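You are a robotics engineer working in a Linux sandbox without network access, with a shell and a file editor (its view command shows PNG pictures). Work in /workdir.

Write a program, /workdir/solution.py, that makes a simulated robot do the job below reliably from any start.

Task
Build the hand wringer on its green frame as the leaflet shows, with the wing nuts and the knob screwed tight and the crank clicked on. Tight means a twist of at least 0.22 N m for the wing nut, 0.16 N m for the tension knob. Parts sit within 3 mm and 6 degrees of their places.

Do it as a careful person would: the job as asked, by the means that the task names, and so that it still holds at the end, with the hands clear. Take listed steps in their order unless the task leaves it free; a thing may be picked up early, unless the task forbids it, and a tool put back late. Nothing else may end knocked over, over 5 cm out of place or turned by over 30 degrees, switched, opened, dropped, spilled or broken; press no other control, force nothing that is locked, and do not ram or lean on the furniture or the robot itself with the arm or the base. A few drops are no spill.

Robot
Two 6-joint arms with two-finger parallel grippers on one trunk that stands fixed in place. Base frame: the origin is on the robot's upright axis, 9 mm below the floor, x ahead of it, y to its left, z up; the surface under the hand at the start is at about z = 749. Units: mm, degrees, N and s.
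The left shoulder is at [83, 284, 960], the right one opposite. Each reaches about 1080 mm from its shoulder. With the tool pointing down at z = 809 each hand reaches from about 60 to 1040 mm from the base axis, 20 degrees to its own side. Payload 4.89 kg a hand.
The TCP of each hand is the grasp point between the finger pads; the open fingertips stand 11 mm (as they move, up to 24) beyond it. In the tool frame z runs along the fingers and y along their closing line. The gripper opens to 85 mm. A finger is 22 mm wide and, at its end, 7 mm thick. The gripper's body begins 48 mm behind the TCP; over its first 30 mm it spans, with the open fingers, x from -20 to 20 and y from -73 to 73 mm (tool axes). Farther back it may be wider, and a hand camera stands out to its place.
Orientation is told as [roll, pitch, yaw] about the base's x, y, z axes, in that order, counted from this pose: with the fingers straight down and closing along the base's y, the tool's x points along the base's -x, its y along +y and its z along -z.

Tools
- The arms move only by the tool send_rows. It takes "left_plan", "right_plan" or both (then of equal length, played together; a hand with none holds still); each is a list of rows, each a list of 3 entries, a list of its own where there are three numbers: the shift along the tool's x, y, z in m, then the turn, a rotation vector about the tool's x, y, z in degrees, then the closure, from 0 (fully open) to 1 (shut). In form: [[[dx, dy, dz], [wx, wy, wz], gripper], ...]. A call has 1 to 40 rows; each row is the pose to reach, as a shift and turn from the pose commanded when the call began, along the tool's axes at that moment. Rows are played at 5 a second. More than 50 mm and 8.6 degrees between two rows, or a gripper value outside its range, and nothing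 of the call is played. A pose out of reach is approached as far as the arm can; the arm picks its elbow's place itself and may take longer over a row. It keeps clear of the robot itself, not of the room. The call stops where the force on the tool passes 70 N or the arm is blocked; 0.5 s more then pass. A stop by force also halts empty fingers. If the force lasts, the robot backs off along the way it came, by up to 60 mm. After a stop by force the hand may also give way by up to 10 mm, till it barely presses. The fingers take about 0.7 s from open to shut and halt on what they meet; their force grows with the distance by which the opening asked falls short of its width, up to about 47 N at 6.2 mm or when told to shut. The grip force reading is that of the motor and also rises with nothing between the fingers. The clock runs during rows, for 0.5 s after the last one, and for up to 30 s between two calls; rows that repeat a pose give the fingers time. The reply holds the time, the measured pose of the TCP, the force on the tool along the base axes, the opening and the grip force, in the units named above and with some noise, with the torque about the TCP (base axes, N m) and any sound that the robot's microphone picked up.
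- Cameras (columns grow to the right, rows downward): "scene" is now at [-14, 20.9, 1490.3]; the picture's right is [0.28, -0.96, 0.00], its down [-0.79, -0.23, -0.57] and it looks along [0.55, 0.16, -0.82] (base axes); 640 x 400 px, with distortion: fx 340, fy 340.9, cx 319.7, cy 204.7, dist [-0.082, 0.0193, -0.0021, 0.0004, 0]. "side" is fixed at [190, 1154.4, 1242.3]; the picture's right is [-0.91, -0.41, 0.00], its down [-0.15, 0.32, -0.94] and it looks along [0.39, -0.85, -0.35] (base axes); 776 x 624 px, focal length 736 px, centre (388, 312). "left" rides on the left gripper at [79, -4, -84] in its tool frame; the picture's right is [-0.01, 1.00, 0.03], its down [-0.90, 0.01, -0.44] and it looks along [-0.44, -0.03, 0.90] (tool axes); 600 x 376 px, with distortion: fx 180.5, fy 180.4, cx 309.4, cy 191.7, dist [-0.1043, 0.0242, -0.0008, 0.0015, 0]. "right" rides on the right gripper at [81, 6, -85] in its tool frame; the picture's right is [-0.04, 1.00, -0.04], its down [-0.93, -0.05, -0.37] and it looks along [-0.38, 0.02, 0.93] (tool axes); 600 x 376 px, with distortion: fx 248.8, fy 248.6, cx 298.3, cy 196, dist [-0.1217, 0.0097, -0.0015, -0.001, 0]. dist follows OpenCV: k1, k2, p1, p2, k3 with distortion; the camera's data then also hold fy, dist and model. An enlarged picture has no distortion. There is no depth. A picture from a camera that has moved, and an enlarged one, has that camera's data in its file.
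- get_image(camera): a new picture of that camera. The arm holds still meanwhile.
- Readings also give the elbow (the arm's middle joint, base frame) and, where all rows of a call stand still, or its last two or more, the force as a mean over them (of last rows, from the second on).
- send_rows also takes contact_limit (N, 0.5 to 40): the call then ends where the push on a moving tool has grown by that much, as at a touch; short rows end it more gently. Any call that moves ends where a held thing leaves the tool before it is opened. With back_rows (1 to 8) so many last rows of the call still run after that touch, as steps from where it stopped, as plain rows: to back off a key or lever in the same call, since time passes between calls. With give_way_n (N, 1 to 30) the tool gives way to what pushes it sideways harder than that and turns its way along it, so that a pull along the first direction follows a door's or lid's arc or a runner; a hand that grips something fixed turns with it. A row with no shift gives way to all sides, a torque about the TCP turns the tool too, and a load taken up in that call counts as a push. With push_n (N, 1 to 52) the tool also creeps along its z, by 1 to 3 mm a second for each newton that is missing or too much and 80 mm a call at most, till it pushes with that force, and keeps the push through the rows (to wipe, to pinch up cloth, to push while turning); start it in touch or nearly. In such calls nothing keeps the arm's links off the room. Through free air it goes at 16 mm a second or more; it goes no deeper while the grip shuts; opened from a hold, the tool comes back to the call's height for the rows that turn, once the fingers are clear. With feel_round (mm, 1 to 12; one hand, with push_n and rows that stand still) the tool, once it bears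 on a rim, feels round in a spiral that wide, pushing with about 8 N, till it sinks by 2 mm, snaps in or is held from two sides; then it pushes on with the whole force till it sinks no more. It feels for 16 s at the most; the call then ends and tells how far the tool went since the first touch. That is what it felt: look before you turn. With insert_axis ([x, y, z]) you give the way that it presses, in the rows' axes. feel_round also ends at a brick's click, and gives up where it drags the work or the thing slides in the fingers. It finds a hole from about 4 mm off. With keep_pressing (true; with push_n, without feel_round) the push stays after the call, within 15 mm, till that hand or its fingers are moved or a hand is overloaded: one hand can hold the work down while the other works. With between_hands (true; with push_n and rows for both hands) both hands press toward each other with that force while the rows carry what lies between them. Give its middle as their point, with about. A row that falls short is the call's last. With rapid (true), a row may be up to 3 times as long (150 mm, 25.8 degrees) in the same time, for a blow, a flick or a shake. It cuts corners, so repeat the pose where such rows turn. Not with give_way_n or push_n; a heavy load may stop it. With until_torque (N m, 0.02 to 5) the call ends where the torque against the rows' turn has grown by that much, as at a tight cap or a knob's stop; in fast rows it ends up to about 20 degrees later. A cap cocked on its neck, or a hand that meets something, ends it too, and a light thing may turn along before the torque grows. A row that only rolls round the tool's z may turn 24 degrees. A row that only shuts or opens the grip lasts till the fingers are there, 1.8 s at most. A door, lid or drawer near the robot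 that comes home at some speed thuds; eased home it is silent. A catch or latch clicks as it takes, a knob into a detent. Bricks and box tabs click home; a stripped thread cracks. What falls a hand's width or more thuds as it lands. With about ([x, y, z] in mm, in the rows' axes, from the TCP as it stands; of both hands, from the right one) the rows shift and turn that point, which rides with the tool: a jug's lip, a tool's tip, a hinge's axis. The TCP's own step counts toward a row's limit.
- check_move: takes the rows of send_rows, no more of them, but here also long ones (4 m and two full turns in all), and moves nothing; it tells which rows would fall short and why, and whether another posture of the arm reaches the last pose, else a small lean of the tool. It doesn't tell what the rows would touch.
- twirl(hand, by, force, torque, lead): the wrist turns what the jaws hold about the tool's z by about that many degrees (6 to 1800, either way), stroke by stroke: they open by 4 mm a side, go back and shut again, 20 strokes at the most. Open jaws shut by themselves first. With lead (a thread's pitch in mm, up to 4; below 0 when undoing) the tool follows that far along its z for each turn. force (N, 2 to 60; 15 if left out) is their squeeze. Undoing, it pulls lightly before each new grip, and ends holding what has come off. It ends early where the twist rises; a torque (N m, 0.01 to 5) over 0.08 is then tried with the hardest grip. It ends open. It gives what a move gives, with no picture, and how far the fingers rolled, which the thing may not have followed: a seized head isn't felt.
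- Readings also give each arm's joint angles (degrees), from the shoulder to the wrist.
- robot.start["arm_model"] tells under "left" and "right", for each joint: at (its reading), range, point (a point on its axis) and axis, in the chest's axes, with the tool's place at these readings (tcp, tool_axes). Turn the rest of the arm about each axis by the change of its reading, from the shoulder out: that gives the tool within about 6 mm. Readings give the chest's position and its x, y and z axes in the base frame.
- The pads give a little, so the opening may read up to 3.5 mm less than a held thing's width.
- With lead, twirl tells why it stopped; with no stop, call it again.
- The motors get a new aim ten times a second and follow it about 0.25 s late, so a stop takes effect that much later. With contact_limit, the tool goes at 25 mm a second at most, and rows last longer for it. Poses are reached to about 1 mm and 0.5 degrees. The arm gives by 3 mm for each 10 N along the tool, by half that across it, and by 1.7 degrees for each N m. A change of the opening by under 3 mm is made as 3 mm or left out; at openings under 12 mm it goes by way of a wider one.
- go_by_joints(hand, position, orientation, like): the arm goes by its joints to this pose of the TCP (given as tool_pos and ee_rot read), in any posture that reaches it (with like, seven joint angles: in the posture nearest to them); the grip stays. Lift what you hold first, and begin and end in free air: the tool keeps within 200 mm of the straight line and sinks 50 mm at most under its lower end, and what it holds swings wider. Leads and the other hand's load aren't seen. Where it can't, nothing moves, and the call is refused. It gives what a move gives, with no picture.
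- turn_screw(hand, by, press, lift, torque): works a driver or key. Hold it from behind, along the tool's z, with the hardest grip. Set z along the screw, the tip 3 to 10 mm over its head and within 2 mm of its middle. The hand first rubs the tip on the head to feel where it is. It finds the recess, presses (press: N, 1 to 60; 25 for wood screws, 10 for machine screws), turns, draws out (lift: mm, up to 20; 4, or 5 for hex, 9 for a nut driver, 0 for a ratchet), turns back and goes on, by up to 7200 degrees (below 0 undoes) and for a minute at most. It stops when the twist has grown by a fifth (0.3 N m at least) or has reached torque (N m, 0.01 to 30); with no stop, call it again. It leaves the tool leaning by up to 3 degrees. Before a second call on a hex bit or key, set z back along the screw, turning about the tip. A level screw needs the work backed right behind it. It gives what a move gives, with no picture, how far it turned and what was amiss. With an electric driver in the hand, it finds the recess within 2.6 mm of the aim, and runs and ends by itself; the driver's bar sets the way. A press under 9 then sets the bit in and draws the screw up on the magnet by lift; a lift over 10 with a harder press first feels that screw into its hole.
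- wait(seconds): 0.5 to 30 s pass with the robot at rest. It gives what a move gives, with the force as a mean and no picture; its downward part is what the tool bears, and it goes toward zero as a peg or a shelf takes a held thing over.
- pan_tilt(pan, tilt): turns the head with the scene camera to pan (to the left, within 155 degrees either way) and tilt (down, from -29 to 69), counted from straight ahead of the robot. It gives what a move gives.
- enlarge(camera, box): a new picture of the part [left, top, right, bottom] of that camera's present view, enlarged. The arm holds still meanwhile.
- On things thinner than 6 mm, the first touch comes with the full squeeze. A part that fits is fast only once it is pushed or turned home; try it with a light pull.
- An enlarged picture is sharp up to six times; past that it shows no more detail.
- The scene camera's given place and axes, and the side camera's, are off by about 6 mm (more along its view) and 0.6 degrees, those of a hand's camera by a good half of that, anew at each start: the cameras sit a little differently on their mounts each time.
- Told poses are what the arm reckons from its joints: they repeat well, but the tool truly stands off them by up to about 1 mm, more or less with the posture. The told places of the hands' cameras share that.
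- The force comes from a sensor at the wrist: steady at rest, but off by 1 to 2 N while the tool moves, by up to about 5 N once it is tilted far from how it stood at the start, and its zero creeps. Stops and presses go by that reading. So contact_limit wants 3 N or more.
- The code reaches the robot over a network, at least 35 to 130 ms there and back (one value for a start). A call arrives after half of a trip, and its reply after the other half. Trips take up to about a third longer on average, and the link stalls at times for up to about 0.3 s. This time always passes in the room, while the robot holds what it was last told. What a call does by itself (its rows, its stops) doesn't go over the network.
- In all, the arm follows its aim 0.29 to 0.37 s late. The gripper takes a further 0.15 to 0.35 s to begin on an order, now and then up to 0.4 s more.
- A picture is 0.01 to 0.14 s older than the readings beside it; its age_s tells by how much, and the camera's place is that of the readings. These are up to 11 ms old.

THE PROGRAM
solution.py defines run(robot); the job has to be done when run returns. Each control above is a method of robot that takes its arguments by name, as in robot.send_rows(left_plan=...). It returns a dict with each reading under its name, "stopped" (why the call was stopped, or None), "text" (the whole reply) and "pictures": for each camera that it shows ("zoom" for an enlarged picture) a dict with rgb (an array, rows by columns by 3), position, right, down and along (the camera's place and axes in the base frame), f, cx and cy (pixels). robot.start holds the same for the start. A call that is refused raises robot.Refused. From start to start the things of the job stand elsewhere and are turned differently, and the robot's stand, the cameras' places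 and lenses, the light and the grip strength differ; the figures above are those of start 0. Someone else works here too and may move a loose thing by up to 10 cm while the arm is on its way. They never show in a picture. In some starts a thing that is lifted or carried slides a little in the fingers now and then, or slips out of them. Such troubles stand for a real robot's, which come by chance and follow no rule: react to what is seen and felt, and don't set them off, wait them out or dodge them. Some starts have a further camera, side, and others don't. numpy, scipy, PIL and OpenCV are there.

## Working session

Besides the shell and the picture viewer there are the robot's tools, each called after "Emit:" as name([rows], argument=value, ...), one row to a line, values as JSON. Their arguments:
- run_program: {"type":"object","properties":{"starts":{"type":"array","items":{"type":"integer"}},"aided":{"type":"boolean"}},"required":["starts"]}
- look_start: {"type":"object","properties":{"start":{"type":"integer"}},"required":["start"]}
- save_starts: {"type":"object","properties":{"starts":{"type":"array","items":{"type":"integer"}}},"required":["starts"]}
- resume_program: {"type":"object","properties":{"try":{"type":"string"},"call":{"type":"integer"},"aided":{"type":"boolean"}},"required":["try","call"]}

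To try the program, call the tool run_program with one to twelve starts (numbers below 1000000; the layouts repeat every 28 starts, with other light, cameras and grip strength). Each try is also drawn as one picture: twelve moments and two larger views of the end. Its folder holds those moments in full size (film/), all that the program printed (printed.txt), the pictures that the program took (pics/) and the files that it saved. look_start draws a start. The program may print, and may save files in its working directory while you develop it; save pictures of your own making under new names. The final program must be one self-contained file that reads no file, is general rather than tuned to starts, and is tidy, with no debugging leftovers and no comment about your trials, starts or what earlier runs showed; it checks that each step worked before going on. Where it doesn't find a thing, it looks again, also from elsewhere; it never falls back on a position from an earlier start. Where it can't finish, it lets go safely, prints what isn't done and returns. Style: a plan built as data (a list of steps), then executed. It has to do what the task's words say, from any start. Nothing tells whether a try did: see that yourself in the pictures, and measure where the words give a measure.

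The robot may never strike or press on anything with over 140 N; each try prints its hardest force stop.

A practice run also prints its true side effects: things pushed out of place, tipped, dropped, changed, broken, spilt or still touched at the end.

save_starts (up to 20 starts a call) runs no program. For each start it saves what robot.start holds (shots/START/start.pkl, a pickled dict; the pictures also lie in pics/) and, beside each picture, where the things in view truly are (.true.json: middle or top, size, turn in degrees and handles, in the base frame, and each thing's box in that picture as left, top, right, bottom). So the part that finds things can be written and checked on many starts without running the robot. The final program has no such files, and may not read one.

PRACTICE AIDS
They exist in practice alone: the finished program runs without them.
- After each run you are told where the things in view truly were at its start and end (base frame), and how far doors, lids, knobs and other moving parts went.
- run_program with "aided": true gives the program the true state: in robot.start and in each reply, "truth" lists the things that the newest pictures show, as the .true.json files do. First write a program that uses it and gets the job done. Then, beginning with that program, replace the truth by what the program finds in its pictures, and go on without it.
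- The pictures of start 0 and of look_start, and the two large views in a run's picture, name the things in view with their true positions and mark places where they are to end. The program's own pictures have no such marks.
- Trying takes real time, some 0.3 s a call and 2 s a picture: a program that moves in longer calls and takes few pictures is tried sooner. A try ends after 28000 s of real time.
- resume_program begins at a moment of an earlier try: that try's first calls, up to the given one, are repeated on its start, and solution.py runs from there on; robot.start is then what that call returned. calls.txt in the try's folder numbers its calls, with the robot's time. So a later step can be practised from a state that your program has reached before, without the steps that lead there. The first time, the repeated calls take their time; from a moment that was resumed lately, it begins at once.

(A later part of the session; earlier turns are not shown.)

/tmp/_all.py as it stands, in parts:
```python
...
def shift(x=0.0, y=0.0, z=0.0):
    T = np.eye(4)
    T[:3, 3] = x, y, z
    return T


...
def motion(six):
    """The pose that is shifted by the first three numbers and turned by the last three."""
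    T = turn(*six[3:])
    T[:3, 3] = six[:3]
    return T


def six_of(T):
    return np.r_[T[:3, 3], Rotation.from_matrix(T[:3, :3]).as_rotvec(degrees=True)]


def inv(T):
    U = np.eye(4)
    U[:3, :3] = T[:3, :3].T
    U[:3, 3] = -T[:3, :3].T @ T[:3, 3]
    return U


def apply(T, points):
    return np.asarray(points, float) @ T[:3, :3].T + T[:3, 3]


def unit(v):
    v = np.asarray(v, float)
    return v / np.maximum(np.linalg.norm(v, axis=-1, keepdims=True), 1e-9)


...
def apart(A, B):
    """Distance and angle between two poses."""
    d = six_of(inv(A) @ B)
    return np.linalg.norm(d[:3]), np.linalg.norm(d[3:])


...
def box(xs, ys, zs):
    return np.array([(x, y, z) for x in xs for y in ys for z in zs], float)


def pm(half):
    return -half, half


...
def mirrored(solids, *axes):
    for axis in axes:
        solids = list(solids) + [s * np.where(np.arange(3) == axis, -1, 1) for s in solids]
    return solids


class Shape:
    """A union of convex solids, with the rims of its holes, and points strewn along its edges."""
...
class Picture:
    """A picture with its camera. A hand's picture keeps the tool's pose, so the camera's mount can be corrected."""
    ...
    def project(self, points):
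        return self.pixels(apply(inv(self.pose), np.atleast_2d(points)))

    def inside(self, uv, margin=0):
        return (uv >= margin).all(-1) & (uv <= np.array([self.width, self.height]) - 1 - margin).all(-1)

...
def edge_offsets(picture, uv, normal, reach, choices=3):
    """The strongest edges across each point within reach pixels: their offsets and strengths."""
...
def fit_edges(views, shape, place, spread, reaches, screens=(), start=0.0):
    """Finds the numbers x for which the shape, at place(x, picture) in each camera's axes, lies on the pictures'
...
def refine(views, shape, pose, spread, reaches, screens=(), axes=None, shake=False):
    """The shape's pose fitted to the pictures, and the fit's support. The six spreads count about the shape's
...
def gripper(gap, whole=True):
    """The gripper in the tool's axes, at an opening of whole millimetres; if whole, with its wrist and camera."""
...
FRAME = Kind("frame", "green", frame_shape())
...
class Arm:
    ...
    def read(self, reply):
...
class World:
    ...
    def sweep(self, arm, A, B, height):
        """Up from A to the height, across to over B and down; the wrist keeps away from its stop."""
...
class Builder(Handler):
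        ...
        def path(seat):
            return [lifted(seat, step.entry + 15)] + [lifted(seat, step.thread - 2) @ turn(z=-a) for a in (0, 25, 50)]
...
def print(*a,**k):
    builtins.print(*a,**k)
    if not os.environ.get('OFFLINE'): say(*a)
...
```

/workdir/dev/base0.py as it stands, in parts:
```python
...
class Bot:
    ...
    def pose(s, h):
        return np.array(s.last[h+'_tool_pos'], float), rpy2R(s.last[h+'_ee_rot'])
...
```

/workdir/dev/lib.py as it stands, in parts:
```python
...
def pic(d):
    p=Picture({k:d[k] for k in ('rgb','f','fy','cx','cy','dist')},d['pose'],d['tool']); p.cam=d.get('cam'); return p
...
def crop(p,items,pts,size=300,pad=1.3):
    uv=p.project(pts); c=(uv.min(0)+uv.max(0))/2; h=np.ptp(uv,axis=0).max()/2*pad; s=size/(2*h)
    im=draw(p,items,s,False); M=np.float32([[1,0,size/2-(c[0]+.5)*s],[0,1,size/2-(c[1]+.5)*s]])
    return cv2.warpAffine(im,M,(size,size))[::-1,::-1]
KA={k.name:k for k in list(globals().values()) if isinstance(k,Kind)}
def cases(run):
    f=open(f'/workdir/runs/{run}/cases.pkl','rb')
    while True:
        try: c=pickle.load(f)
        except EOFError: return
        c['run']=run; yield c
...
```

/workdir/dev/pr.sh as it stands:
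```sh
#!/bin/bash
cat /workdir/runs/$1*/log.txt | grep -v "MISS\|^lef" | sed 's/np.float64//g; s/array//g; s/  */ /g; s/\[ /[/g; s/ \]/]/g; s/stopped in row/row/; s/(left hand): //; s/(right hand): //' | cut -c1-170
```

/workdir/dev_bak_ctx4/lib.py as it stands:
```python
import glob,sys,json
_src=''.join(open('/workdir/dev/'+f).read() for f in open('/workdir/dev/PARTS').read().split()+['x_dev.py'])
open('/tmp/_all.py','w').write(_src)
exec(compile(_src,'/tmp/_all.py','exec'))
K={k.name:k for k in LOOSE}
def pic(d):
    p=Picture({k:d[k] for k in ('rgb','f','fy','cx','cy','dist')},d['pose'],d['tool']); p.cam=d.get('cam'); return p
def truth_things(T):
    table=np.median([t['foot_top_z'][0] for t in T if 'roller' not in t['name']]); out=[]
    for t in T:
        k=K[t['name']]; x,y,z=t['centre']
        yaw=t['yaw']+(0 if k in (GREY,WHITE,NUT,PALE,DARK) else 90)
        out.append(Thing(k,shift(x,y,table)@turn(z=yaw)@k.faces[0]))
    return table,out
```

View /tmp/a.jpg

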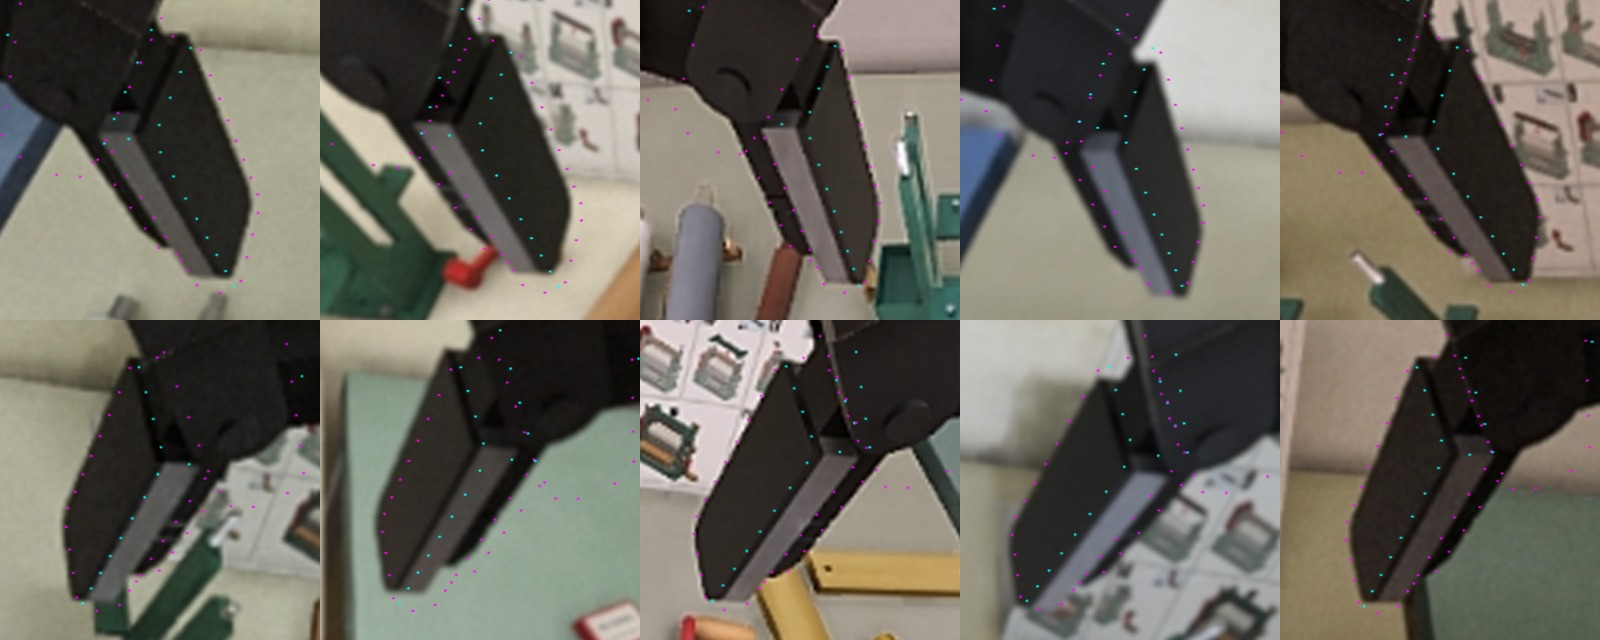

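```bash
cd /workdir; cp -r dev dev_bak_ctx8; cd dev; sed -n 1,244p p4_see.py; cat fake.py sub.py; grep -h "^frame view" ../runs/034_start21[03]/log.txt
```

```text
# ---------------------------------------------------------------- finding things in pictures

PAINTS = {      # brightness, red over green and green over blue against the table's (logarithms), and their spreads
    "table": ((-0.15, 0.0, 0.0), (0.22, 0.03, 0.04)),
    "green": ((-0.55, -0.42, -0.05), (0.4, 0.17, 0.11)),
    "red": ((-0.7, 0.85, -0.05), (0.45, 0.3, 0.3)),
    "brass": ((-0.35, 0.14, 0.64), (0.35, 0.1, 0.25)),
    "wood": ((-0.35, 0.21, 0.27), (0.35, 0.115, 0.14)),
    "brown": ((-0.95, 0.25, 0.05), (0.3, 0.16, 0.12)),
    "black": ((-1.2, -0.05, -0.08), (0.35, 0.1, 0.1)),
    "steel": ((-0.3, -0.05, -0.1), (0.42, 0.07, 0.07)),
    "grey": ((-0.45, -0.07, -0.14), (0.22, 0.08, 0.07)),
    "white": ((0.2, -0.045, -0.075), (0.22, 0.07, 0.06))}


def tones(rgb):
    r, g, b = np.moveaxis(np.log(rgb.astype(np.float32) + 8), -1, 0)
    return np.stack([(r + g + b) / 3, r - g, g - b], -1)


def likeness(colours, paint):
    middle, spread = np.float32(PAINTS[paint])
    return np.exp(-0.5 * (((colours - middle) / spread) ** 2).sum(-1))


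def table_top(bare, least):
    """The convex hull of the large patches of bare table that are at least so wide."""
    patches = cv2.morphologyEx(cv2.medianBlur(bare.astype(np.uint8), 5), cv2.MORPH_OPEN, np.ones((least, least)))
    outlines = cv2.findContours(patches, cv2.RETR_EXTERNAL, cv2.CHAIN_APPROX_SIMPLE)[0]
    large = [outline for outline in outlines if cv2.contourArea(outline) >= 0.3 * max(map(cv2.contourArea, outlines))]
    top = np.zeros(bare.shape, np.uint8)
    return cv2.fillConvexPoly(top, cv2.convexHull(np.vstack(large)), 1) if large else top


class Overhead(Picture):
    """A picture redrawn as if its camera looked straight down, with maps (in percent) of the paints and of the edges' directions."""

    def __init__(self, picture, space, screens):
        eye, size = picture.pose[:3, 3], np.array([picture.width, picture.height])
        self.source, self.level, self.low, self.high = picture, space[:, 2].min(), space[:, :2].min(0), space[:, :2].max(0)
        seen = picture.on_level(box((0, 0.5, 1), (0, 0.5, 1), (0,))[:, :2] * size, self.level)
        self.grain = max(0.6, 1 / picture.scale(seen[4]))
        cast = eye + (space - eye) * (eye[2] - self.level) / np.maximum(eye[2] - space[:, 2:], 20)
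        low = np.maximum(cast.min(0), seen.min(0))
        high = np.maximum(np.minimum(cast.max(0), seen.max(0)), low + 30)
        xs, ys = np.arange(low[0], high[0], self.grain), np.arange(high[1], low[1], -self.grain)
        ground = np.stack(np.broadcast_arrays(xs, ys[:, None], self.level), -1, dtype=np.float32)
        uv = np.array([picture.project(row) for row in ground], np.float32)
        super().__init__({"rgb": sample(picture.rgb, uv), "f": (eye[2] - self.level) / self.grain,
                          "cx": (eye[0] - low[0]) / self.grain, "cy": (high[1] - eye[1]) / self.grain}, shift(*eye) @ turn(x=180))
        self.open = picture.inside(uv, 2).astype(np.uint8)
        for shape, pose in screens:
            self.cover(shape, pose)
        colours = tones(cv2.GaussianBlur(self.rgb, (0, 0), 0.7))
        plain = colours[(self.open > 0) & self.within(ground) & (np.abs(colours[..., 1:] - 0.1) < 0.22).all(-1)]
        colours -= np.median(plain, axis=0) if len(plain) else 0
        like = {paint: likeness(colours, paint) for paint in PAINTS}
        rivals = 4 * like["table"] + 0.3 * np.max(list(like.values()), axis=0) + 0.01
        self.maps = {paint: like[paint] / (0.7 * like[paint] + rivals) for paint in PAINTS}
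        self.top = table_top((self.open > 0) & self.within(ground) & (like["table"] > 0.07), round(12 / self.grain))
        gx, gy = (cv2.Sobel(self.smooth, cv2.CV_32F, *order, scale=1 / 8) for order in ((1, 0), (0, 1)))
        energy = (gx * gx + gy * gy).sum(-1) + 30
        self.maps["straight"] = cv2.GaussianBlur((gx * gx - gy * gy).sum(-1) / energy, (0, 0), 1)
        self.maps["slanted"] = cv2.GaussianBlur((2 * gx * gy).sum(-1) / energy, (0, 0), 1)
        neutral = np.exp(-0.5 * (((colours[..., 1:] + 0.05) / 0.15) ** 2).sum(-1))
        self.maps["wire"] = np.maximum(self.maps["steel"], np.maximum(self.maps["black"], (1 - 30 / energy) * neutral))
        self.maps["print"] = np.clip(4 * cv2.blur(1 - 30 / energy, (round(50 / self.grain),) * 2) - 0.6, 0, 1)
        self.maps, self.smooth = {name: np.round(100 * values).astype(np.int8) for name, values in self.maps.items()}, None

    def within(self, points):
        return ((points[..., :2] >= self.low) & (points[..., :2] <= self.high)).all(-1)

    def quality(self, point):
        """How well the point shows: steep and close views are the best."""
        ray = point - self.pose[:3, 3]
        return unit(ray)[2] ** 4 * min(self.source.f[0] / np.linalg.norm(ray), 2.0)

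    def outlines(self, shape, pose, origin=0, step=1):
        below = [s for s in (apply(pose, solid) for solid in shape.solids) if s[:, 2].max() < self.pose[2, 3] - 5]
        return [cv2.convexHull(((self.project(s) - origin) / step * 16).astype(np.int32)) for s in below]

    def cover(self, shape, pose):
        """Leaves out what this shape takes up."""
        taken = np.zeros(self.open.shape, np.uint8)
        for outline in self.outlines(shape, pose):
            cv2.fillConvexPoly(taken, outline, 1, shift=4)
        self.open[cv2.dilate(taken, None, iterations=math.ceil(1.5 / self.grain)) > 0] = 0

    def blots(self, kind, most):
        """The places that look most like the kind's paint, with their strengths."""
        radius = min(kind.shape.radius, 1.5 * np.median(kind.shape.high - kind.shape.low)) / self.grain
        paint = self.maps[kind.paints.split()[0]] * np.float32(0.01) * self.open * (1 if kind in FACING else self.top)
        blur = [cv2.blur(cv2.blur(paint, (n, n)), (n, n)) for n in (2 * round(k * radius) + 1 for k in (0.35, 1.2))]
        strength, found = blur[0] - 0.7 * blur[1], []
        while len(found) < most and strength.max() > 0.06:
            _, best, _, uv = cv2.minMaxLoc(strength)
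            cv2.circle(strength, uv, round(radius), 0, -1)
            spot = self.on_level(uv, self.level + apply(kind.faces[0], kind.shape.centre)[2])[0]
            if self.within(spot):
                found.append((best, spot))
        return found

    def stencils(self, kind, pose, origin, step, size):
        """What the maps should hold where the thing has this pose."""
        paints = kind.paints.split()
        layers = {name: np.zeros((size, size), np.float32) for name in paints + ["open", "straight", "slanted"]}
        for k, outline in enumerate(self.outlines(kind.shape, pose, origin, step)):
            for name in (paints[min(k, len(paints) - 1)], "open"):
                cv2.fillConvexPoly(layers[name], outline, 1, shift=4)
        body = layers["open"]
        ring = cv2.dilate(body, None, iterations=1 + math.ceil(4 / (step * self.grain))) - cv2.dilate(body, None)
        area = sum(layers[name].sum() for name in set(paints)) + 1e-6
        for name in set(paints):
            layers[name] = (layers[name] - 0.7 * ring * layers[name].sum() / (ring.sum() + 1e-6)) / area
        body /= body.sum() + 1e-6
        index, outline = kind.shape.edges_seen(apply(inv(pose), self.pose[:3, 3]), 250)
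        points = kind.shape.points[index]
        uv = self.project(apply(pose, points))
        along = self.project(apply(pose, points + kind.shape.along[index])) - uv
        weight = np.linalg.norm(along, axis=1) * kind.shape.weight[index] * np.where(outline, 1, 0.5)
        angle = 2 * np.arctan2(along[:, 1], along[:, 0])
        u, v = np.clip(np.round((uv - origin) / step).astype(int), 0, size - 1).T
        np.add.at(layers["straight"], (v, u), -np.cos(angle) * weight / weight.sum())
        np.add.at(layers["slanted"], (v, u), -np.sin(angle) * weight / weight.sum())
        return layers

    def match(self, kind, poses, reach):
        """Slides the thing up to reach over the table from each of the poses, which share their middle. Returns,
        for each, the best score (up to 1), the pose with it and the share of the thing that is in view."""
        step = max(1, round(min(kind.shape.radius / 45, reach / 10) / self.grain))
        uv = self.project(np.vstack([apply(pose, box(*zip(kind.shape.low, kind.shape.high))) for pose in poses]))
        slack = math.ceil(reach / self.grain / step)
        size = math.ceil((np.ptp(uv, axis=0).max() + 12 / self.grain) / step) + 4
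        corner = np.round((uv.min(0) + uv.max(0) - size * step) / 2)
        across = size + 2 * slack

        def window(image):
            return cv2.warpAffine(image, np.c_[np.eye(2), slack * step - corner], (across * step,) * 2, flags=cv2.INTER_NEAREST)
        windows, shown, found = {}, window(self.open).astype(np.float32), []
        for pose in poses:
            layers = self.stencils(kind, pose, corner + (step - 1) / 2, step, size)
            for name in layers.keys() - windows.keys():
                windows[name] = cv2.resize(shown if name == "open" else window(self.maps[name]) * shown / 100,
                                           (across, across), interpolation=cv2.INTER_AREA)
            total = sum(cv2.matchTemplate(windows[name], layer, cv2.TM_CCORR) for name, layer in layers.items() if name != "open")
            _, score, _, (u, v) = cv2.minMaxLoc(total)
            share = (windows["open"][v:v + size, u:u + size] * layers["open"]).sum()
            mm = step / self.scale(apply(pose, kind.shape.centre))
            found.append((score / 2, shift((u - slack) * mm, (slack - v) * mm) @ pose, share))
        return found


def lying(kind, faces, spot, level):
    """The poses, all round, in which a thing may lie at the spot."""
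    poses = []
    for face in faces:
        alike = sum(abs((face @ twin @ inv(face))[2, 2] - 1) < 1e-6 for twin in kind.twins)
        count = math.ceil(360 / alike / np.clip(400 / kind.shape.radius, 4, 15))
        poses += [shift(*spot, level) @ turn(z=k * 360 / alike / count) @ face for k in range(count)]
    return [pose for pose in poses if kind not in FACING or abs(heading(pose[:3, 0])) < 35]


def refine_lying(pictures, kind, pose, reaches, screens, shake=False):
    """Fits a thing that lies on the table; a round one on its side may also have rolled."""
    spin = 0.05 if kind is SPRING else 8
    if kind.round and abs(pose[2, 2]) < 0.7:
        return refine(pictures, kind.shape, pose, (5, 5, 0.6, spin, 0.05, 8), reaches, screens, turn(z=heading(pose[:3, 2])), shake)
    return refine(pictures, kind.shape, pose, (5, 5, 0.3, 0.05, 0.05, spin), reaches, screens, upright(pose), shake)


def rate(views, kind, pose):
    """How well the views bear out that the thing is there."""
    scores, shares = np.array([view.match(kind, [pose], 2.0)[0][::2] for view in views]).T
    weights = np.array([view.quality(apply(pose, kind.shape.centre)) for view in views]) * shares
    return min(1, shares.sum() / 0.8) * (scores @ weights) / (shares @ weights + 1e-6)


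def overlap(shape, pose, other, other_pose):
    middle = apply(inv(other_pose) @ pose, [shape.solids[0].mean(0)])
    return other.depth(middle)[0] > -2 or distance(shape, pose, other, other_pose, 1) < -3


def sightings(views, kind, faces, screens, most):
    """Poses, with their scores, in which the views may show a thing of this kind."""
    blots = [(strength * view.quality(spot) ** 0.5, spot, view) for view in views for strength, spot in view.blots(kind, most)]
    shape, found, tried = kind.shape, [], []
    near = min(shape.radius, 60)
    for _, spot, view in sorted(blots, key=lambda blot: -blot[0]):
        if len(tried) >= 2 * most or sum(np.linalg.norm(spot - other) < near for other in tried) >= 2 \
                or any(score > 0.65 and shape.depth(apply(inv(pose), [spot]))[0] > -8 for score, pose in found):
            continue
        tried.append(spot)
        matches = sorted(view.match(kind, lying(kind, faces, spot[:2], view.level), 0.7 * shape.radius + 8), key=lambda m: -m[0])
        best, first, _ = matches[0]
        rivals = [pose for score, pose, _ in matches if score > max(best - 0.06, 0.3)
                  and all(apart(pose, first @ twin)[1] > 50 for twin in kind.twins)]
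        middle = apply(first, shape.centre)
        showing = [v for v in views if v is not view and v.source.inside(v.source.project(middle), -near * v.source.scale(middle))[0]]
        showing = [view] + sorted(showing, key=lambda v: -v.quality(middle))[:4]
        reach = 2 * max(view.grain, shape.radius / 45)
        for pose in [first] + rivals[:1]:
            pose, _ = refine_lying([v.source for v in showing], kind, pose, (reach + 2, reach, 2), screens)
            found.append((rate(showing, kind, pose), pose))
    return found


def search(views, wanted, known, leasts):
    """Looks for the wanted kinds (one entry a thing) among the known shapes; returns the kinds and poses found."""
    wanted, known, found = list(wanted), list(known), []
    for least in leasts:
        rated = [(*seen, kind) for kind in dict.fromkeys(wanted)
                 for seen in sightings(views, kind, kind.faces, known, wanted.count(kind) + 1 + (least < 0.5) + 3 * (kind is FRAME))]
        for score, pose, kind in sorted(rated, key=lambda r: -r[0]):
            if score > least - 0.06 * (kind in (GREY, WHITE)) and kind in wanted and not any(overlap(kind.shape, pose, *other) for other in known):
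                wanted.remove(kind)
                known.append((kind.shape, pose))
                found.append((kind, pose, score))
                for view in views:
                    view.cover(kind.shape, pose)
    return found


def best_pose(views, kind, guess, screens):
    """How the thing lies, on whichever face or propped up, by close views from several sides; and that fit's support."""
    shape, pictures = kind.shape, [view.source for view in views]
    middle = apply(guess, shape.centre)
    steepest = max(views, key=lambda view: view.quality(middle))
    starts = [guess]
    for face in kind.faces + kind.tumbled:
        matches = sorted(steepest.match(kind, lying(kind, [face], middle[:2], steepest.level), 25), key=lambda m: -m[0])
        for _ in range(2):
            starts += [pose for _, pose, _ in matches[:1]]
            matches = [m for m in matches if all(apart(m[1], starts[-1] @ twin)[1] > 50 for twin in kind.twins)]

    def worth(fit):
        return sum(evidence(picture, kind.hollow or shape, fit[0], screens) for picture in pictures)
    flat = sorted((refine_lying(pictures, kind, start, (5, 3, 2, 1, 0.6), screens) for start in starts), key=worth)
    ray = (steepest.pose[:3, 3] - middle) / (steepest.pose[2, 3] - middle[2])
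    propped = max((refine(pictures, shape, shift(*ray * height) @ pose, (6, 6, 6, 12, 12, 12), (8, 5, 4, 3, 2, 1, 0.6), screens)
                   for pose, _ in flat[-4:] for height in (2, 10)), key=worth)
    say("  best pose", [(round(worth(f)), round(f[1], 2), f[0][2, :3].round(1).tolist()) for f in flat[-4:] + [propped]])      # dev
    return propped if worth(propped) > worth(flat[-1]) + 0.25 * abs(worth(flat[-1])) else flat[-1]
# offline stand-in: perfect motion, no pictures; used to test planning only
class FakeRobot:
    Refused=type('Refused',(Exception,),{})
    def __init__(s,n):
        s.start=pickle.load(open(f'/workdir/shots/{n}/start.pkl','rb')); s.state=dict(s.start); s.rows=0; s.calls=0; s.w=None; s._n=0
        s.T={}
        for a in ('left','right'):
            T=shift(*s.start[a+'_tool_pos']); T[:3,:3]=Rotation.from_euler('xyz',s.start[a+'_ee_rot'],degrees=True).as_matrix()@DOWN[:3,:3]; s.T[a]=T
    def send_rows(s,left_plan=None,right_plan=None,**k):
        s.calls+=1
        for a,rows in (('left',left_plan),('right',right_plan)):
            if not rows: continue
            assert len(rows)<=40
            P=[np.eye(4)]+[motion(np.r_[np.array(r[0])*1000,r[1]]) for r in rows]
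            for A,B in zip(P,P[1:]):
                d,an=apart(A,B); d6=six_of(inv(A)@B)
                assert d<=50.01 and (an<=8.6 or (d<.5 and an<=24 and np.linalg.norm(d6[3:5])<.3)),(d,an)
            s.rows+=len(rows); s.T[a]=s.T[a]@P[-1]
            s.state[a+'_tool_pos']=list(s.T[a][:3,3]); s.state[a+'_ee_rot']=list(Rotation.from_matrix((s.T[a]@inv(DOWN))[:3,:3]).as_euler('xyz',degrees=True))
            s.state[a+'_finger_gap']=max(85*(1-rows[-1][2]),getattr(s,'width',0))
        s.state['stopped']='touch' if k.get('contact_limit') and getattr(s,'touch',0) else None
        return dict(s.state)
    def wait(s,**k): return dict(s.state)
def faked(cls):
    class F(cls):
        def locate(s,arm,thing,*a): return True
        def pick(s,arm,thing,grasp): s.robot.width=grasp.width; super().pick(arm,thing,grasp)
        def measure_load(s,arm,also=()): return type('P',(),{'tool':np.eye(4)})
        def sight(s,arm,points): return s.frame.pose
        def sits(s,arm,thing,seat): thing.pose=seat; return True
        def stands(s,*a): return True
        def let_go(s,*a): s.robot.width=0; super().let_go(*a)
        def set_down(s,arm,rest):
            t=arm.load.thing; super().set_down(arm,rest)
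            if any(np.allclose(rest[2,:3],f[2,:3]) for f in t.kind.toppling): t.pose=shift(*rest[:2,3],s.table)@turn(z=heading(rest[:3,1])-90)@t.kind.faces[0]
        def draw_out(s,thing): s.drawn=thing; return super().draw_out(thing)
        def find_again(s,*a):
            t=getattr(s,'drawn',None); s.drawn=None
            if t and t not in s.things: t.state='loose'; t.pose=lifted(t.pose,-4); s.things.append(t); return True
            return False
        def press_on(s,step,thing):
            seat = s.frame.pose @ step.seat
            s.prod(thing, apply(seat, [(0, -31, 0)]), seat[:3, 1] * [1, 1, 0])
    return F
def sub(f,a,b):
    s=open(f).read(); assert s.count(a)==1,(f,s.count(a),a); open(f,'w').write(s.replace(a,b))
def cut(f,a,b,new):
    """replace from a up to (not including) b; b None = to the end"""
    s=open(f).read(); assert s.count(a)==1,(f,s.count(a),a); i=s.index(a); j=len(s) if b is None else s.index(b,i+1); open(f,'w').write(s[:i]+new+s[j:])
frame view left 0.88 0 [780.26 268.97 735.96   0.16  -0.47  -4.64]
frame view left 0.86 0 [779.57 262.64 737.41   0.04   0.09  -4.49]
frame view left 0.91 0 [785.6  267.71 736.89   0.02  -0.32  -4.35]
frame view left 0.85 0 [786.92 273.57 739.86   0.22  -0.32  -4.38]
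frame view right 0.89 0 [778.18 268.24 743.91   0.28  -0.17  -4.23]
frame view right 0.84 0 [778.79 271.22 743.33   0.3   -0.19  -4.05]
frame view right 0.85 0 [780.22 271.8  743.54   0.19  -0.12  -4.09]
frame view right 0.81 0 [782.17 272.24 743.87   0.04  -0.12  -4.2 ]
frame view left 0.75 0 [589.09 121.51 737.92  -0.08  -0.1   -3.2 ]
frame view left 0.8 0 [586.6  120.67 738.84  -0.22   0.23  -3.25]
frame view left 0.87 0 [587.88 114.89 738.53  -0.05  -0.01  -3.37]
frame view left 0.78 0 [587.43 114.46 736.55   0.04   0.17  -3.39]
frame view right 0.88 0 [582.81 122.57 731.89   0.16   0.09  -3.35]
frame view right 0.87 0 [586.18 127.56 735.09   0.09   0.02  -3.48]
frame view right 0.89 0 [593.55 119.   731.8   -0.05  -0.01  -3.35]
frame view right 0.86 0 [594.41 119.49 735.18   0.09   0.06  -3.34]
```

```bash
cd /workdir/dev; cat > /tmp/c1.py <<'E'
exec(open('lib.py').read())
# cache: per-run individual frame fits (told mounts) + pad fits
PADS=Shape(mirrored([np.array([(x,y,z) for x,y in ((-11,42.5),(8.5,42.5),(11,43.8),(11,50),(-11,50)) for z in (-26.5,11)])],1),step=1.0)
out={}
for R in sorted(glob.glob('../runs/034_*')+glob.glob('../runs/031_*')+glob.glob('../runs/030_*')):
    run=R.split('/')[-1]
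    if not os.path.exists(R+'/cases.pkl') or not os.path.exists(R+'/sweep.pkl'): continue
    st=pickle.load(open(R+'/state_cal.pkl','rb')); sw=pickle.load(open(R+'/sweep.pkl','rb'))
    F=[T for n,T,s in st['things'] if n=='frame'][0]; M=[a[:2] for a in st['arms']]; V=[]
    for d in sw['pics']:
        if d['cam']!='cal': continue
        p=pic(d); k=int(np.argmin([sum(apart(inv(p.tool)@p.pose,m)) for m,_ in M]))
        fit,s=refine([p],FRAME.shape,F,(8,8,8,.5,.5,2),(3,2,1.5,1,.7),[(gripper(85,False),p.tool)])
        V.append((k,p.tool,inv(p.pose)@fit,s))
    P=[]
    for k,n in enumerate(('left','right')):
        f=R+f'/pics/000_{n}.png'; d=json.load(open(f[:-3]+'json')); d['rgb']=np.array(Image.open(f).convert('RGB'))
        p=Picture(d,M[k][1],np.eye(4))
        fits=[refine([p],PADS,shift(*p.pose[:3,2]*dz)@shift(*p.pose[:3,0]*dx),(4,4,6,.35,.35,.35),(6,4,3,2,1.2,.8)) for dz in (0,-5,5) for dx in (0,-4,4)]
        fit,s=max(fits,key=lambda f:f[1])
        P.append((inv(p.pose)@fit,s,crop(p,[(PADS,fit)],apply(fit,PADS.solids[0]),200,1.2),[round(f[1],2) for f in fits]))
    out[run]=dict(F=F,M=M,V=V,P=P); print(run,[round(v[3],2) for v in V],[(round(q[1],2),sum(x>q[1]-.03 for x in q[3])) for q in P])
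pickle.dump(out,open('/tmp/cal.pkl','wb'))
ims=[q[2] for o in out.values() for q in o['P']][:32]
Image.fromarray(np.vstack([np.hstack(ims[i:i+8]) for i in range(0,32,8)])).save('/tmp/a.jpg',quality=92)
E
python3 /tmp/c1.py | sed 's/np.float64//g; s/np.int64//g'
```

```text
030_start31 [(0.78), (0.79), (0.86), (0.86), (0.87), (0.88), (0.9), (0.87)] [((0.52), (8)), ((0.65), (2))]
030_start32 [(0.79), (0.88), (0.89), (0.85), (0.89), (0.85), (0.9), (0.88)] [((0.72), (9)), ((0.62), (5))]
030_start33 [(0.83), (0.86), (0.9), (0.86), (0.89), (0.85), (0.87), (0.85)] [((0.54), (6)), ((0.86), (1))]
030_start37 [(0.84), (0.85), (0.85), (0.88), (0.92), (0.91), (0.91), (0.82)] [((0.71), (2)), ((0.72), (6))]
031_start200 [(0.77), (0.82), (0.86), (0.82), (0.89), (0.86), (0.86), (0.84)] [((0.77), (6)), ((0.78), (1))]
031_start201 [(0.76), (0.74), (0.86), (0.78), (0.9), (0.88), (0.91), (0.88)] [((0.7), (6)), ((0.64), (3))]
031_start203 [(0.84), (0.83), (0.88), (0.86), (0.88), (0.87), (0.85), (0.78)] [((0.59), (5)), ((0.71), (3))]
031_start204 [(0.79), (0.9), (0.89), (0.81), (0.9), (0.87), (0.88), (0.82)] [((0.66), (4)), ((0.56), (1))]
031_start207 [(0.84), (0.91), (0.86), (0.88), (0.81), (0.8), (0.81), (0.85)] [((0.72), (1)), ((0.73), (1))]
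031_start208 [(0.79), (0.88), (0.84), (0.88), (0.86), (0.85), (0.82), (0.79)] [((0.69), (1)), ((0.76), (4))]
034_start209 [(0.84), (0.75), (0.89), (0.84), (0.91), (0.88), (0.9)] [((0.66), (1)), ((0.83), (1))]
034_start210 [(0.85), (0.87), (0.91), (0.85), (0.9), (0.84), (0.85), (0.81)] [((0.57), (7)), ((0.68), (2))]
034_start211 [(0.8), (0.88), (0.88), (0.85), (0.85), (0.85), (0.88), (0.78)] [((0.55), (7)), ((0.79), (1))]
034_start212 [(0.75), (0.82), (0.88), (0.8), (0.91), (0.89), (0.88), (0.9)] [((0.7), (2)), ((0.64), (3))]
034_start213 [(0.64), (0.79), (0.87), (0.78), (0.88), (0.87), (0.89), (0.86)] [((0.74), (3)), ((0.78), (1))]
034_start214 [(0.79), (0.87), (0.83), (0.8), (0.8), (0.75), (0.76), (0.85)] [((0.69), (1)), ((0.69), (4))]
034_start215 [(0.78), (0.9), (0.84), (0.84), (0.87), (0.9), (0.86), (0.86)] [((0.8), (3)), ((0.79), (3))]
034_start216 [(0.84), (0.89), (0.91), (0.89), (0.88), (0.89), (0.85), (0.86)] [((0.57), (4)), ((0.77), (6))]
```

View /tmp/a.jpg

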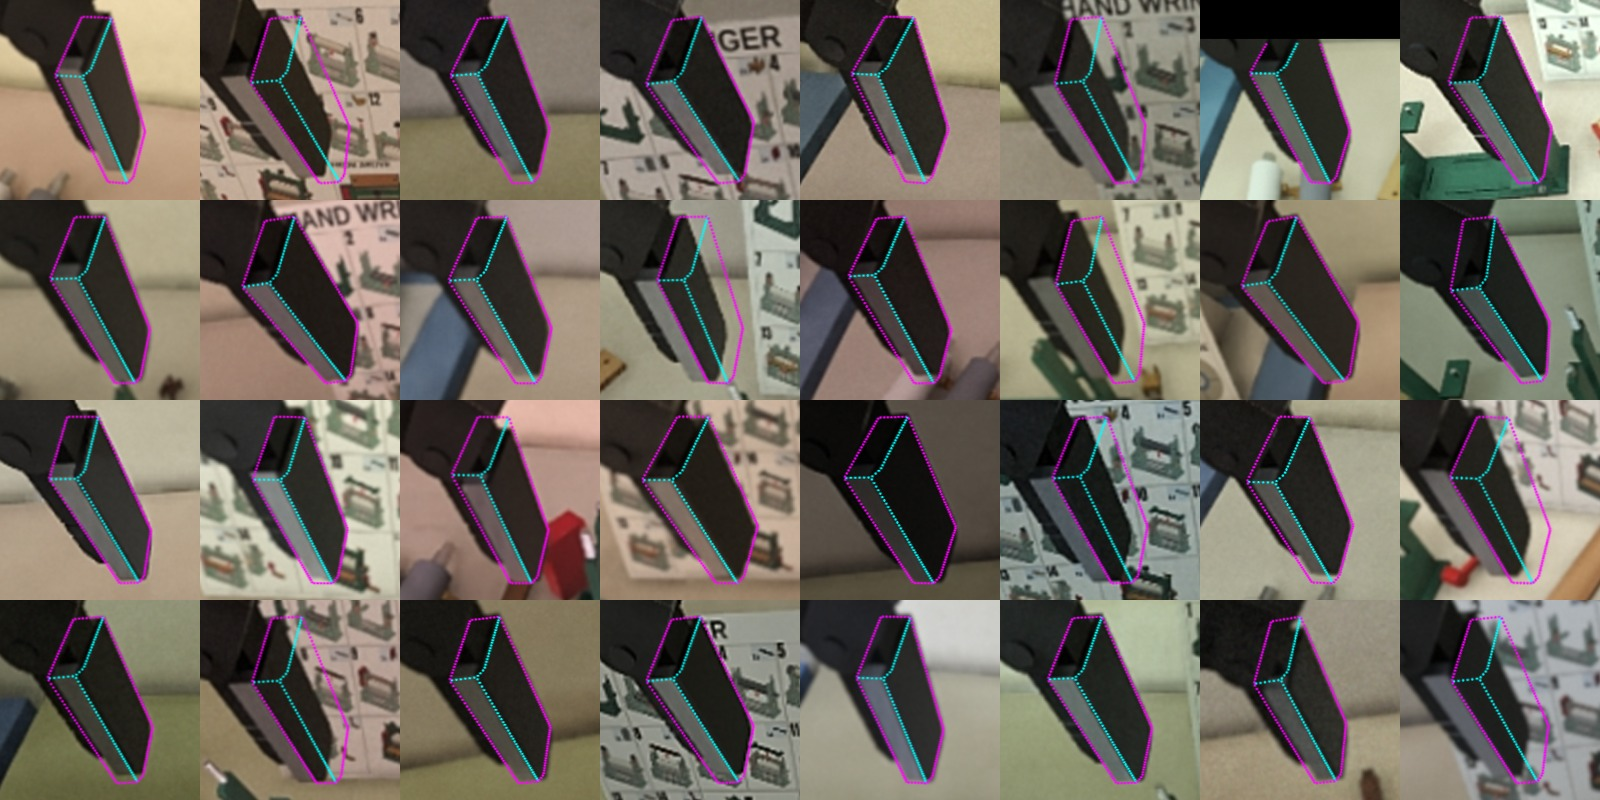

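```bash
cd /workdir/dev; cat > /tmp/c2.py <<'E'
exec(open('lib.py').read())
out=pickle.load(open('/tmp/cal.pkl','rb'))
def lines(q,s):
    w,yf,y0,y1,t,top,tilt=q
    L=[((-w,yf,top+3),(-w,yf,t-3),14),((-w+3,yf,t),(w-3,yf,t),10),((w,yf+2,t),(w,y1-1.5,t),3),((w,y0,top+2),(w,y0,t-2),14),((w,y1,top+2),(w,y1,t-10),10),((w,y0+1.5,top),(w,y1-1.5,top),3)]
    P=np.vstack([np.linspace(a,b,n) for a,b,n in L]); D=np.vstack([[unit(np.subtract(b,a))]*n for a,b,n in L]); I=np.concatenate([[i]*l[2] for i,l in enumerate(L)])
    P[:,1]+=tilt*(P[:,2]+8)/57.3
    return P*[1,s,1],D*[1,s,1],I
def model(q): return [np.concatenate(x) for x in zip(lines(q,1),lines(q,-1))]
pics=[]
for run,o in out.items():
    if run in('034_start210','034_start213'): continue
    for k,n in enumerate(('left','right')):
        f=f'../runs/{run}/pics/000_{n}.png'; d=json.load(open(f[:-3]+'json')); d['rgb']=np.array(Image.open(f).convert('RGB'))
        pics.append(Picture(d,o['M'][k][0],np.eye(4)))
q0=np.array([11,42.5,43.8,50,11,-26.5,0]); x=np.r_[q0,np.zeros(3*len(pics))]
def proj(x,i,P): return pics[i].project(P+x[7+3*i:10+3*i])
for reach in (4,3,2,1.5,1.5):
    P,D,I=model(x[:7]); obs=[]
    for i,p in enumerate(pics):
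        uv=proj(x,i,P); n=unit(proj(x,i,P+.2*D)-uv)[:,::-1]*[1,-1]; off,st=edge_offsets(p,uv,n,reach,1)
        obs.append((n,(uv*n).sum(1)+off[:,0],(st[:,0]>3)*p.inside(uv,4)))
    def res(x,full=True):
        P=model(x[:7])[0]; r=[((proj(x,i,P)*n).sum(1)-v)*w for i,(n,v,w) in enumerate(obs)]
        return np.concatenate(r+[x[7:]/1.0*.5]) if full else np.array(r)
    x=least_squares(res,x,loss='cauchy',f_scale=.5).x
    print(x[:7],np.median(np.abs(res(x,False))))
print(x[7:].reshape(-1,3).T, x[7:].reshape(-1,3).std(0))
E
python3 /tmp/c2.py
```

```text
[  9.57  42.38  45.23  50.69  10.11 -25.02   0.01] 0.16117892806732925
[  9.52  42.36  45.27  50.72  10.14 -24.98   0.05] 0.12511085237252928
[  9.52  42.36  45.27  50.7   10.12 -24.99   0.02] 0.12278500671772008
[  9.52  42.36  45.27  50.7   10.12 -24.99   0.02] 0.12234709678448041
[  9.53  42.36  45.27  50.7   10.12 -24.99   0.02] 0.12278035741127269
[[ 0.95  0.09 -0.02 -0.3  -0.87 -0.16  0.64  0.5  -0.06 -0.03 -0.46 -0.07 -0.08 -0.4  -0.13  0.42 -0.29  0.31 -0.22  0.57 -0.66 -0.84  0.14 -0.17 -0.1  -0.04  0.46  0.22  0.19  0.69 -0.5   0.23]
 [-0.78 -0.83 -0.07 -0.45 -0.1   0.2  -0.35 -0.11  0.35  0.29 -0.91 -0.29  0.12  0.3  -0.37 -0.59  0.49  0.86  0.16 -0.08 -0.01 -0.32 -0.08 -0.38  0.23  0.09  0.45  1.11 -0.06  0.18 -0.1  -0.29]
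 [-0.29 -0.06 -0.48  0.81 -0.51  0.22  0.31  0.   -0.82  0.61 -1.39 -0.49 -0.8  -0.16  0.95 -0.46  0.17 -0.28  0.57  1.17  0.03 -0.1   0.39 -0.17  0.32  0.72 -0.   -0.51 -0.33  0.7   0.62 -0.4 ]] [0.43 0.44 0.57]
```

```bash
cd /workdir/dev; cat > /tmp/c3.py <<'E'
exec(open('lib.py').read())
out=pickle.load(open('/tmp/cal.pkl','rb'))
PADS = Shape(mirrored([box((9.4, 9.5), (45.3, 50.7), (-25, 10.1))], 1),
             [(box(pm(9.5), (side * 42.4,), (-25, 10.1))[[0, 1, 3, 1]], -side * Y) for side in (1, -1)], step=1.5)
for run,o in out.items():
    o['P']=[]
    for k,n in enumerate(('left','right')):
        f=f'../runs/{run}/pics/000_{n}.png'; d=json.load(open(f[:-3]+'json')); d['rgb']=np.array(Image.open(f).convert('RGB'))
        tm=o['M'][k][1]; p=Picture(d)
        fits=[fit_edges([p],PADS,lambda x,_:inv(tm@motion(x)),(4,4,6,.35,.35,.35),(3,2,1.2,.8),start=np.r_[s,0,0,0]) for s in box((-4,0,4),(-4,0,4),(-7,0,7))]
        fit=max(fits,key=lambda f:f.merit); o['P'].append(tm@motion(fit.x))
        same=[np.linalg.norm(f.x[:3]-fit.x[:3])<1 for f in fits]
        print(run,n,round(fit.merit,2),sum(same),round(max([f.merit for f,s in zip(fits,same) if not s]+[0]),2),(o['M'][k][0]@inv(tm@motion(fit.x)))[:3,3])
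pickle.dump(out,open('/tmp/cal2.pkl','wb'))
E
time python3 /tmp/c3.py
```

```text
030_start31 left 0.96 5 0.56 [ 0.93 -0.77 -0.18]
030_start31 right 0.93 5 0.64 [ 0.12 -0.93  0.04]
030_start32 left 0.97 7 0.61 [-0.07 -0.06 -0.44]
030_start32 right 0.96 3 0.63 [-0.31 -0.51  0.89]
030_start33 left 0.96 5 0.72 [-0.74  0.23 -0.46]
030_start33 right 0.96 6 0.63 [-0.24  0.4   0.26]
030_start37 left 0.93 3 0.82 [ 0.62 -0.34  0.36]
030_start37 right 0.9 3 0.7 [ 0.46 -0.03  0.05]
031_start200 left 0.96 5 0.68 [-0.06  0.27 -0.73]
031_start200 right 0.93 4 0.77 [-0.03  0.3   0.76]
031_start201 left 0.96 6 0.55 [-0.56 -0.86 -1.36]
031_start201 right 0.95 5 0.73 [-0.06 -0.28 -0.45]
031_start203 left 0.97 2 0.68 [-0.05  0.24 -0.79]
031_start203 right 0.96 5 0.63 [-0.4   0.33 -0.06]
031_start204 left 0.95 5 0.62 [-0.11 -0.44  1.11]
031_start204 right 0.96 5 0.61 [ 0.39 -0.62 -0.46]
031_start207 left 0.97 4 0.65 [-0.29  0.59  0.23]
031_start207 right 0.96 4 0.79 [ 0.25  0.94 -0.21]
031_start208 left 0.96 5 0.59 [-0.26  0.25  0.63]
031_start208 right 0.95 3 0.7 [ 0.47 -0.03  1.15]
034_start209 left 0.93 3 0.67 [-0.66  0.06  0.07]
034_start209 right 0.97 5 0.73 [-0.84 -0.25 -0.13]
034_start210 left 0.95 7 0.67 [-0.59  1.46 -0.08]
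034_start210 right 0.96 4 0.57 [-1.82  2.19 -0.54]
034_start211 left 0.97 5 0.63 [ 0.15 -0.06  0.45]
034_start211 right 0.97 6 0.64 [-0.19 -0.47 -0.1 ]
034_start212 left 0.95 4 0.68 [-0.13  0.17  0.35]
034_start212 right 0.96 3 0.87 [-0.03  0.07  0.78]
034_start213 left 0.94 5 0.67 [ 0.79 -0.02  2.38]
034_start213 right 0.97 4 0.64 [-0.1  -1.26  1.45]
034_start214 left 0.96 4 0.6 [ 0.37  0.45 -0.02]
034_start214 right 0.95 5 0.64 [ 0.2   1.15 -0.42]
034_start215 left 0.96 4 0.67 [ 0.15  0.04 -0.29]
034_start215 right 0.95 6 0.59 [0.66 0.14 0.75]
034_start216 left 0.96 5 0.82 [-0.41 -0.12  0.75]
034_start216 right 0.94 5 0.68 [ 0.23 -0.26 -0.33]
real	0m11.803s
user	0m12.145s
sys	0m0.080s
```

```bash
cd /workdir/dev; cat > /tmp/c4.py <<'E'
exec(open('lib.py').read())
out=pickle.load(open('/tmp/cal2.pkl','rb'))
def calib(o,sp,sr,sf,tilt=False):
    spread=np.array([8,8,8,2]+[3,3,5,.35,.35,.35]*2); C=shift(*FRAME.shape.centre)
    fp=lambda x:o['F']@motion(np.r_[x[:3],0,0,x[3]]); mt=lambda x,k:o['M'][k][1]@motion(x[4+6*k:10+6*k])
    def mis(x):
        return np.concatenate([x/spread]+[six_of(inv(fp(x)@C)@tool@mt(x,k)@fit@C)/np.repeat((sp,sr),3) for k,tool,fit,s in o['V']]+[six_of(mt(x,k)@inv(o['P'][k]))/np.repeat((sf,.5),3) for k in (0,1)])
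    r=least_squares(mis,np.zeros(16),loss='soft_l1',x_scale=spread); x=r.x
    return fp(x),[mt(x,0),mt(x,1)],r.fun[16:-12].reshape(-1,6)*np.repeat((sp,sr),3)
tot={}
for run,o in out.items():
    CS=[]
    for c in cases(run):
        T=c['truth']; T=T.get('things') if isinstance(T,dict) else T
        if c['what']!='locate' or 'roller' in c['kind'] or 'nut' in c['kind']: continue
        k=apply(c['after'],KA[c['kind']].shape.corners); k=(k.min(0)+k.max(0))/2
        d=[np.array(t['centre']) for t in T or [] if t.get('name')==c['kind'] and np.linalg.norm(np.array(t['centre'])-k)<10]
        if d: CS.append((c['arm']=='right',c['tool'],apply(inv(c['cam']),k),k[2]-o['F'][2,3],d[0]))
    line=run
    for name,(F,M,res) in [('old',(o['F'],[m[0] for m in o['M']],None))]+[(str(a),calib(o,*a)) for a in ((.5,.12,.15),(.5,.05,.15),(.3,.2,.15))]:
        E=[]
        for k,tool,pc,h,tr in CS:
            cam=tool@M[k]; ray=cam[:3,:3]@pc; E.append(tr-(cam[:3,3]+ray*(F[2,3]+h-cam[2,3])/ray[2]))
        E=np.array(E); e=np.median(np.linalg.norm(E,axis=1)); tot.setdefault(name,[]).append(e)
        line+=' | %.1f %s'%(e,np.median(E,0).round(1))
    print(line,res.std(0))
print({k:(np.mean(v).round(2),np.max(v).round(2)) for k,v in tot.items()})
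E
time python3 /tmp/c4.py
```

```text
030_start31 | 1.1 [-0.4  0.3  0.2] | 1.4 [-0.9  0.3  0.4] | 1.3 [-0.8  0.3  0.3] | 1.4 [-0.9  0.3  0.4] [0.41 0.41 0.45 0.11 0.26 0.13]
030_start32 | 1.4 [-0.6 -0.3  1.2] | 1.5 [-0.7 -0.5  1.2] | 1.5 [-0.6 -0.4  1.2] | 1.3 [-0.6 -0.4  1. ] [0.38 0.32 0.53 0.04 0.09 0.06]
030_start33 | 1.5 [-0.5 -0.7  0.5] | 1.2 [-0.2 -0.5  0.2] | 1.2 [-0.2 -0.5  0.2] | 1.2 [-0.2 -0.5  0.1] [0.31 0.64 0.63 0.06 0.11 0.07]
030_start37 | 1.3 [0.6 0.2 0.6] | 1.4 [0.2 0.2 0.7] | 1.3 [0.2 0.2 0.6] | 1.4 [0.2 0.2 0.7] [0.25 0.28 0.41 0.04 0.04 0.05]
031_start200 | 1.4 [-0.6 -0.3  1.1] | 1.5 [-0.5 -0.3  1.1] | 1.5 [-0.5 -0.4  1.1] | 1.3 [-0.6 -0.2  0.9] [0.29 0.15 0.44 0.09 0.17 0.09]
031_start201 | 1.4 [ 0.5  0.4 -0.6] | 1.3 [ 0.4 -0.5 -0.1] | 1.3 [ 0.4 -0.5 -0.1] | 1.3 [ 0.4 -0.5 -0.1] [0.78 0.56 0.66 0.07 0.26 0.1 ]
031_start203 | 1.0 [ 0.2 -0.3  0.5] | 1.1 [ 0.2 -0.2  0.9] | 1.1 [ 0.2 -0.1  0.9] | 1.0 [ 0.2 -0.   0.8] [0.24 0.47 0.38 0.08 0.07 0.05]
031_start204 | 1.5 [1.3 0.2 0.5] | 1.2 [1.  0.  0.3] | 1.2 [1.  0.  0.3] | 1.1 [0.9 0.  0. ] [0.4  0.19 0.53 0.09 0.14 0.05]
031_start207 | 1.1 [-0.  -0.5  0.3] | 0.8 [ 0.  -0.2  0.2] | 0.8 [ 0.  -0.2  0.2] | 0.8 [ 0.  -0.2  0.2] [0.22 0.36 0.34 0.06 0.09 0.05]
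031_start208 | 1.4 [-0.3 -0.4  1.3] | 1.0 [-0.3 -0.3  0.7] | 1.0 [-0.2 -0.3  0.7] | 1.0 [-0.3 -0.3  0.7] [0.38 0.42 0.26 0.09 0.1  0.05]
034_start209 | 1.0 [-0.6 -0.3  0.6] | 1.2 [-0.3 -0.5  0.9] | 1.3 [-0.4 -0.5  0.9] | 1.1 [-0.3 -0.5  0.8] [0.21 0.22 0.36 0.08 0.09 0.06]
034_start210 | 2.1 [-1.4 -0.8 -0.5] | 1.3 [-0.8 -0.4  0.3] | 1.3 [-0.8 -0.3  0.5] | 1.2 [-0.8 -0.2  0.1] [0.23 0.47 0.73 0.08 0.08 0.07]
034_start211 | 1.3 [0.1 0.  1. ] | 1.3 [ 0.2 -0.1  0.9] | 1.3 [ 0.3 -0.2  1. ] | 1.2 [ 0.2 -0.1  0.9] [0.18 0.18 0.39 0.07 0.06 0.07]
034_start212 | 1.0 [ 0.3 -0.4  0.4] | 0.9 [ 0.3 -0.4 -0.1] | 0.9 [ 0.3 -0.4 -0.1] | 0.9 [ 0.3 -0.4 -0.1] [0.41 0.3  0.55 0.05 0.09 0.05]
034_start213 | 3.1 [0.2 0.6 2.6] | 1.8 [0.3 1.2 1.2] | 1.8 [0.3 1.3 1.2] | 1.8 [0.3 1.2 1.2] [0.64 1.18 0.87 0.1  0.14 0.18]
034_start214 | 1.4 [ 0.4 -0.4  0.9] | 1.2 [ 0.3 -0.1  1. ] | 1.2 [ 0.2 -0.1  1. ] | 1.2 [ 0.3 -0.1  1. ] [0.3  0.27 0.35 0.05 0.13 0.08]
034_start215 | 1.6 [ 0.4 -0.   1.3] | 1.4 [ 0.3 -0.1  1.1] | 1.4 [ 0.3 -0.1  1.1] | 1.3 [ 0.3 -0.   1. ] [0.21 0.3  0.64 0.08 0.08 0.08]
034_start216 | 0.7 [-0.2  0.2  0.2] | 0.7 [-0.2  0.2  0.2] | 0.7 [-0.2  0.2  0.2] | 0.6 [-0.2  0.1  0.1] [0.19 0.3  0.45 0.06 0.07 0.05]
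{'old': (np.float64(1.42), np.float64(3.08)), '(0.5, 0.12, 0.15)': (np.float64(1.23), np.float64(1.8)), '(0.5, 0.05, 0.15)': (np.float64(1.23), np.float64(1.81)), '(0.3, 0.2, 0.15)': (np.float64(1.17), np.float64(1.8))}
real	0m8.442s
user	0m8.788s
sys	0m0.084s
```

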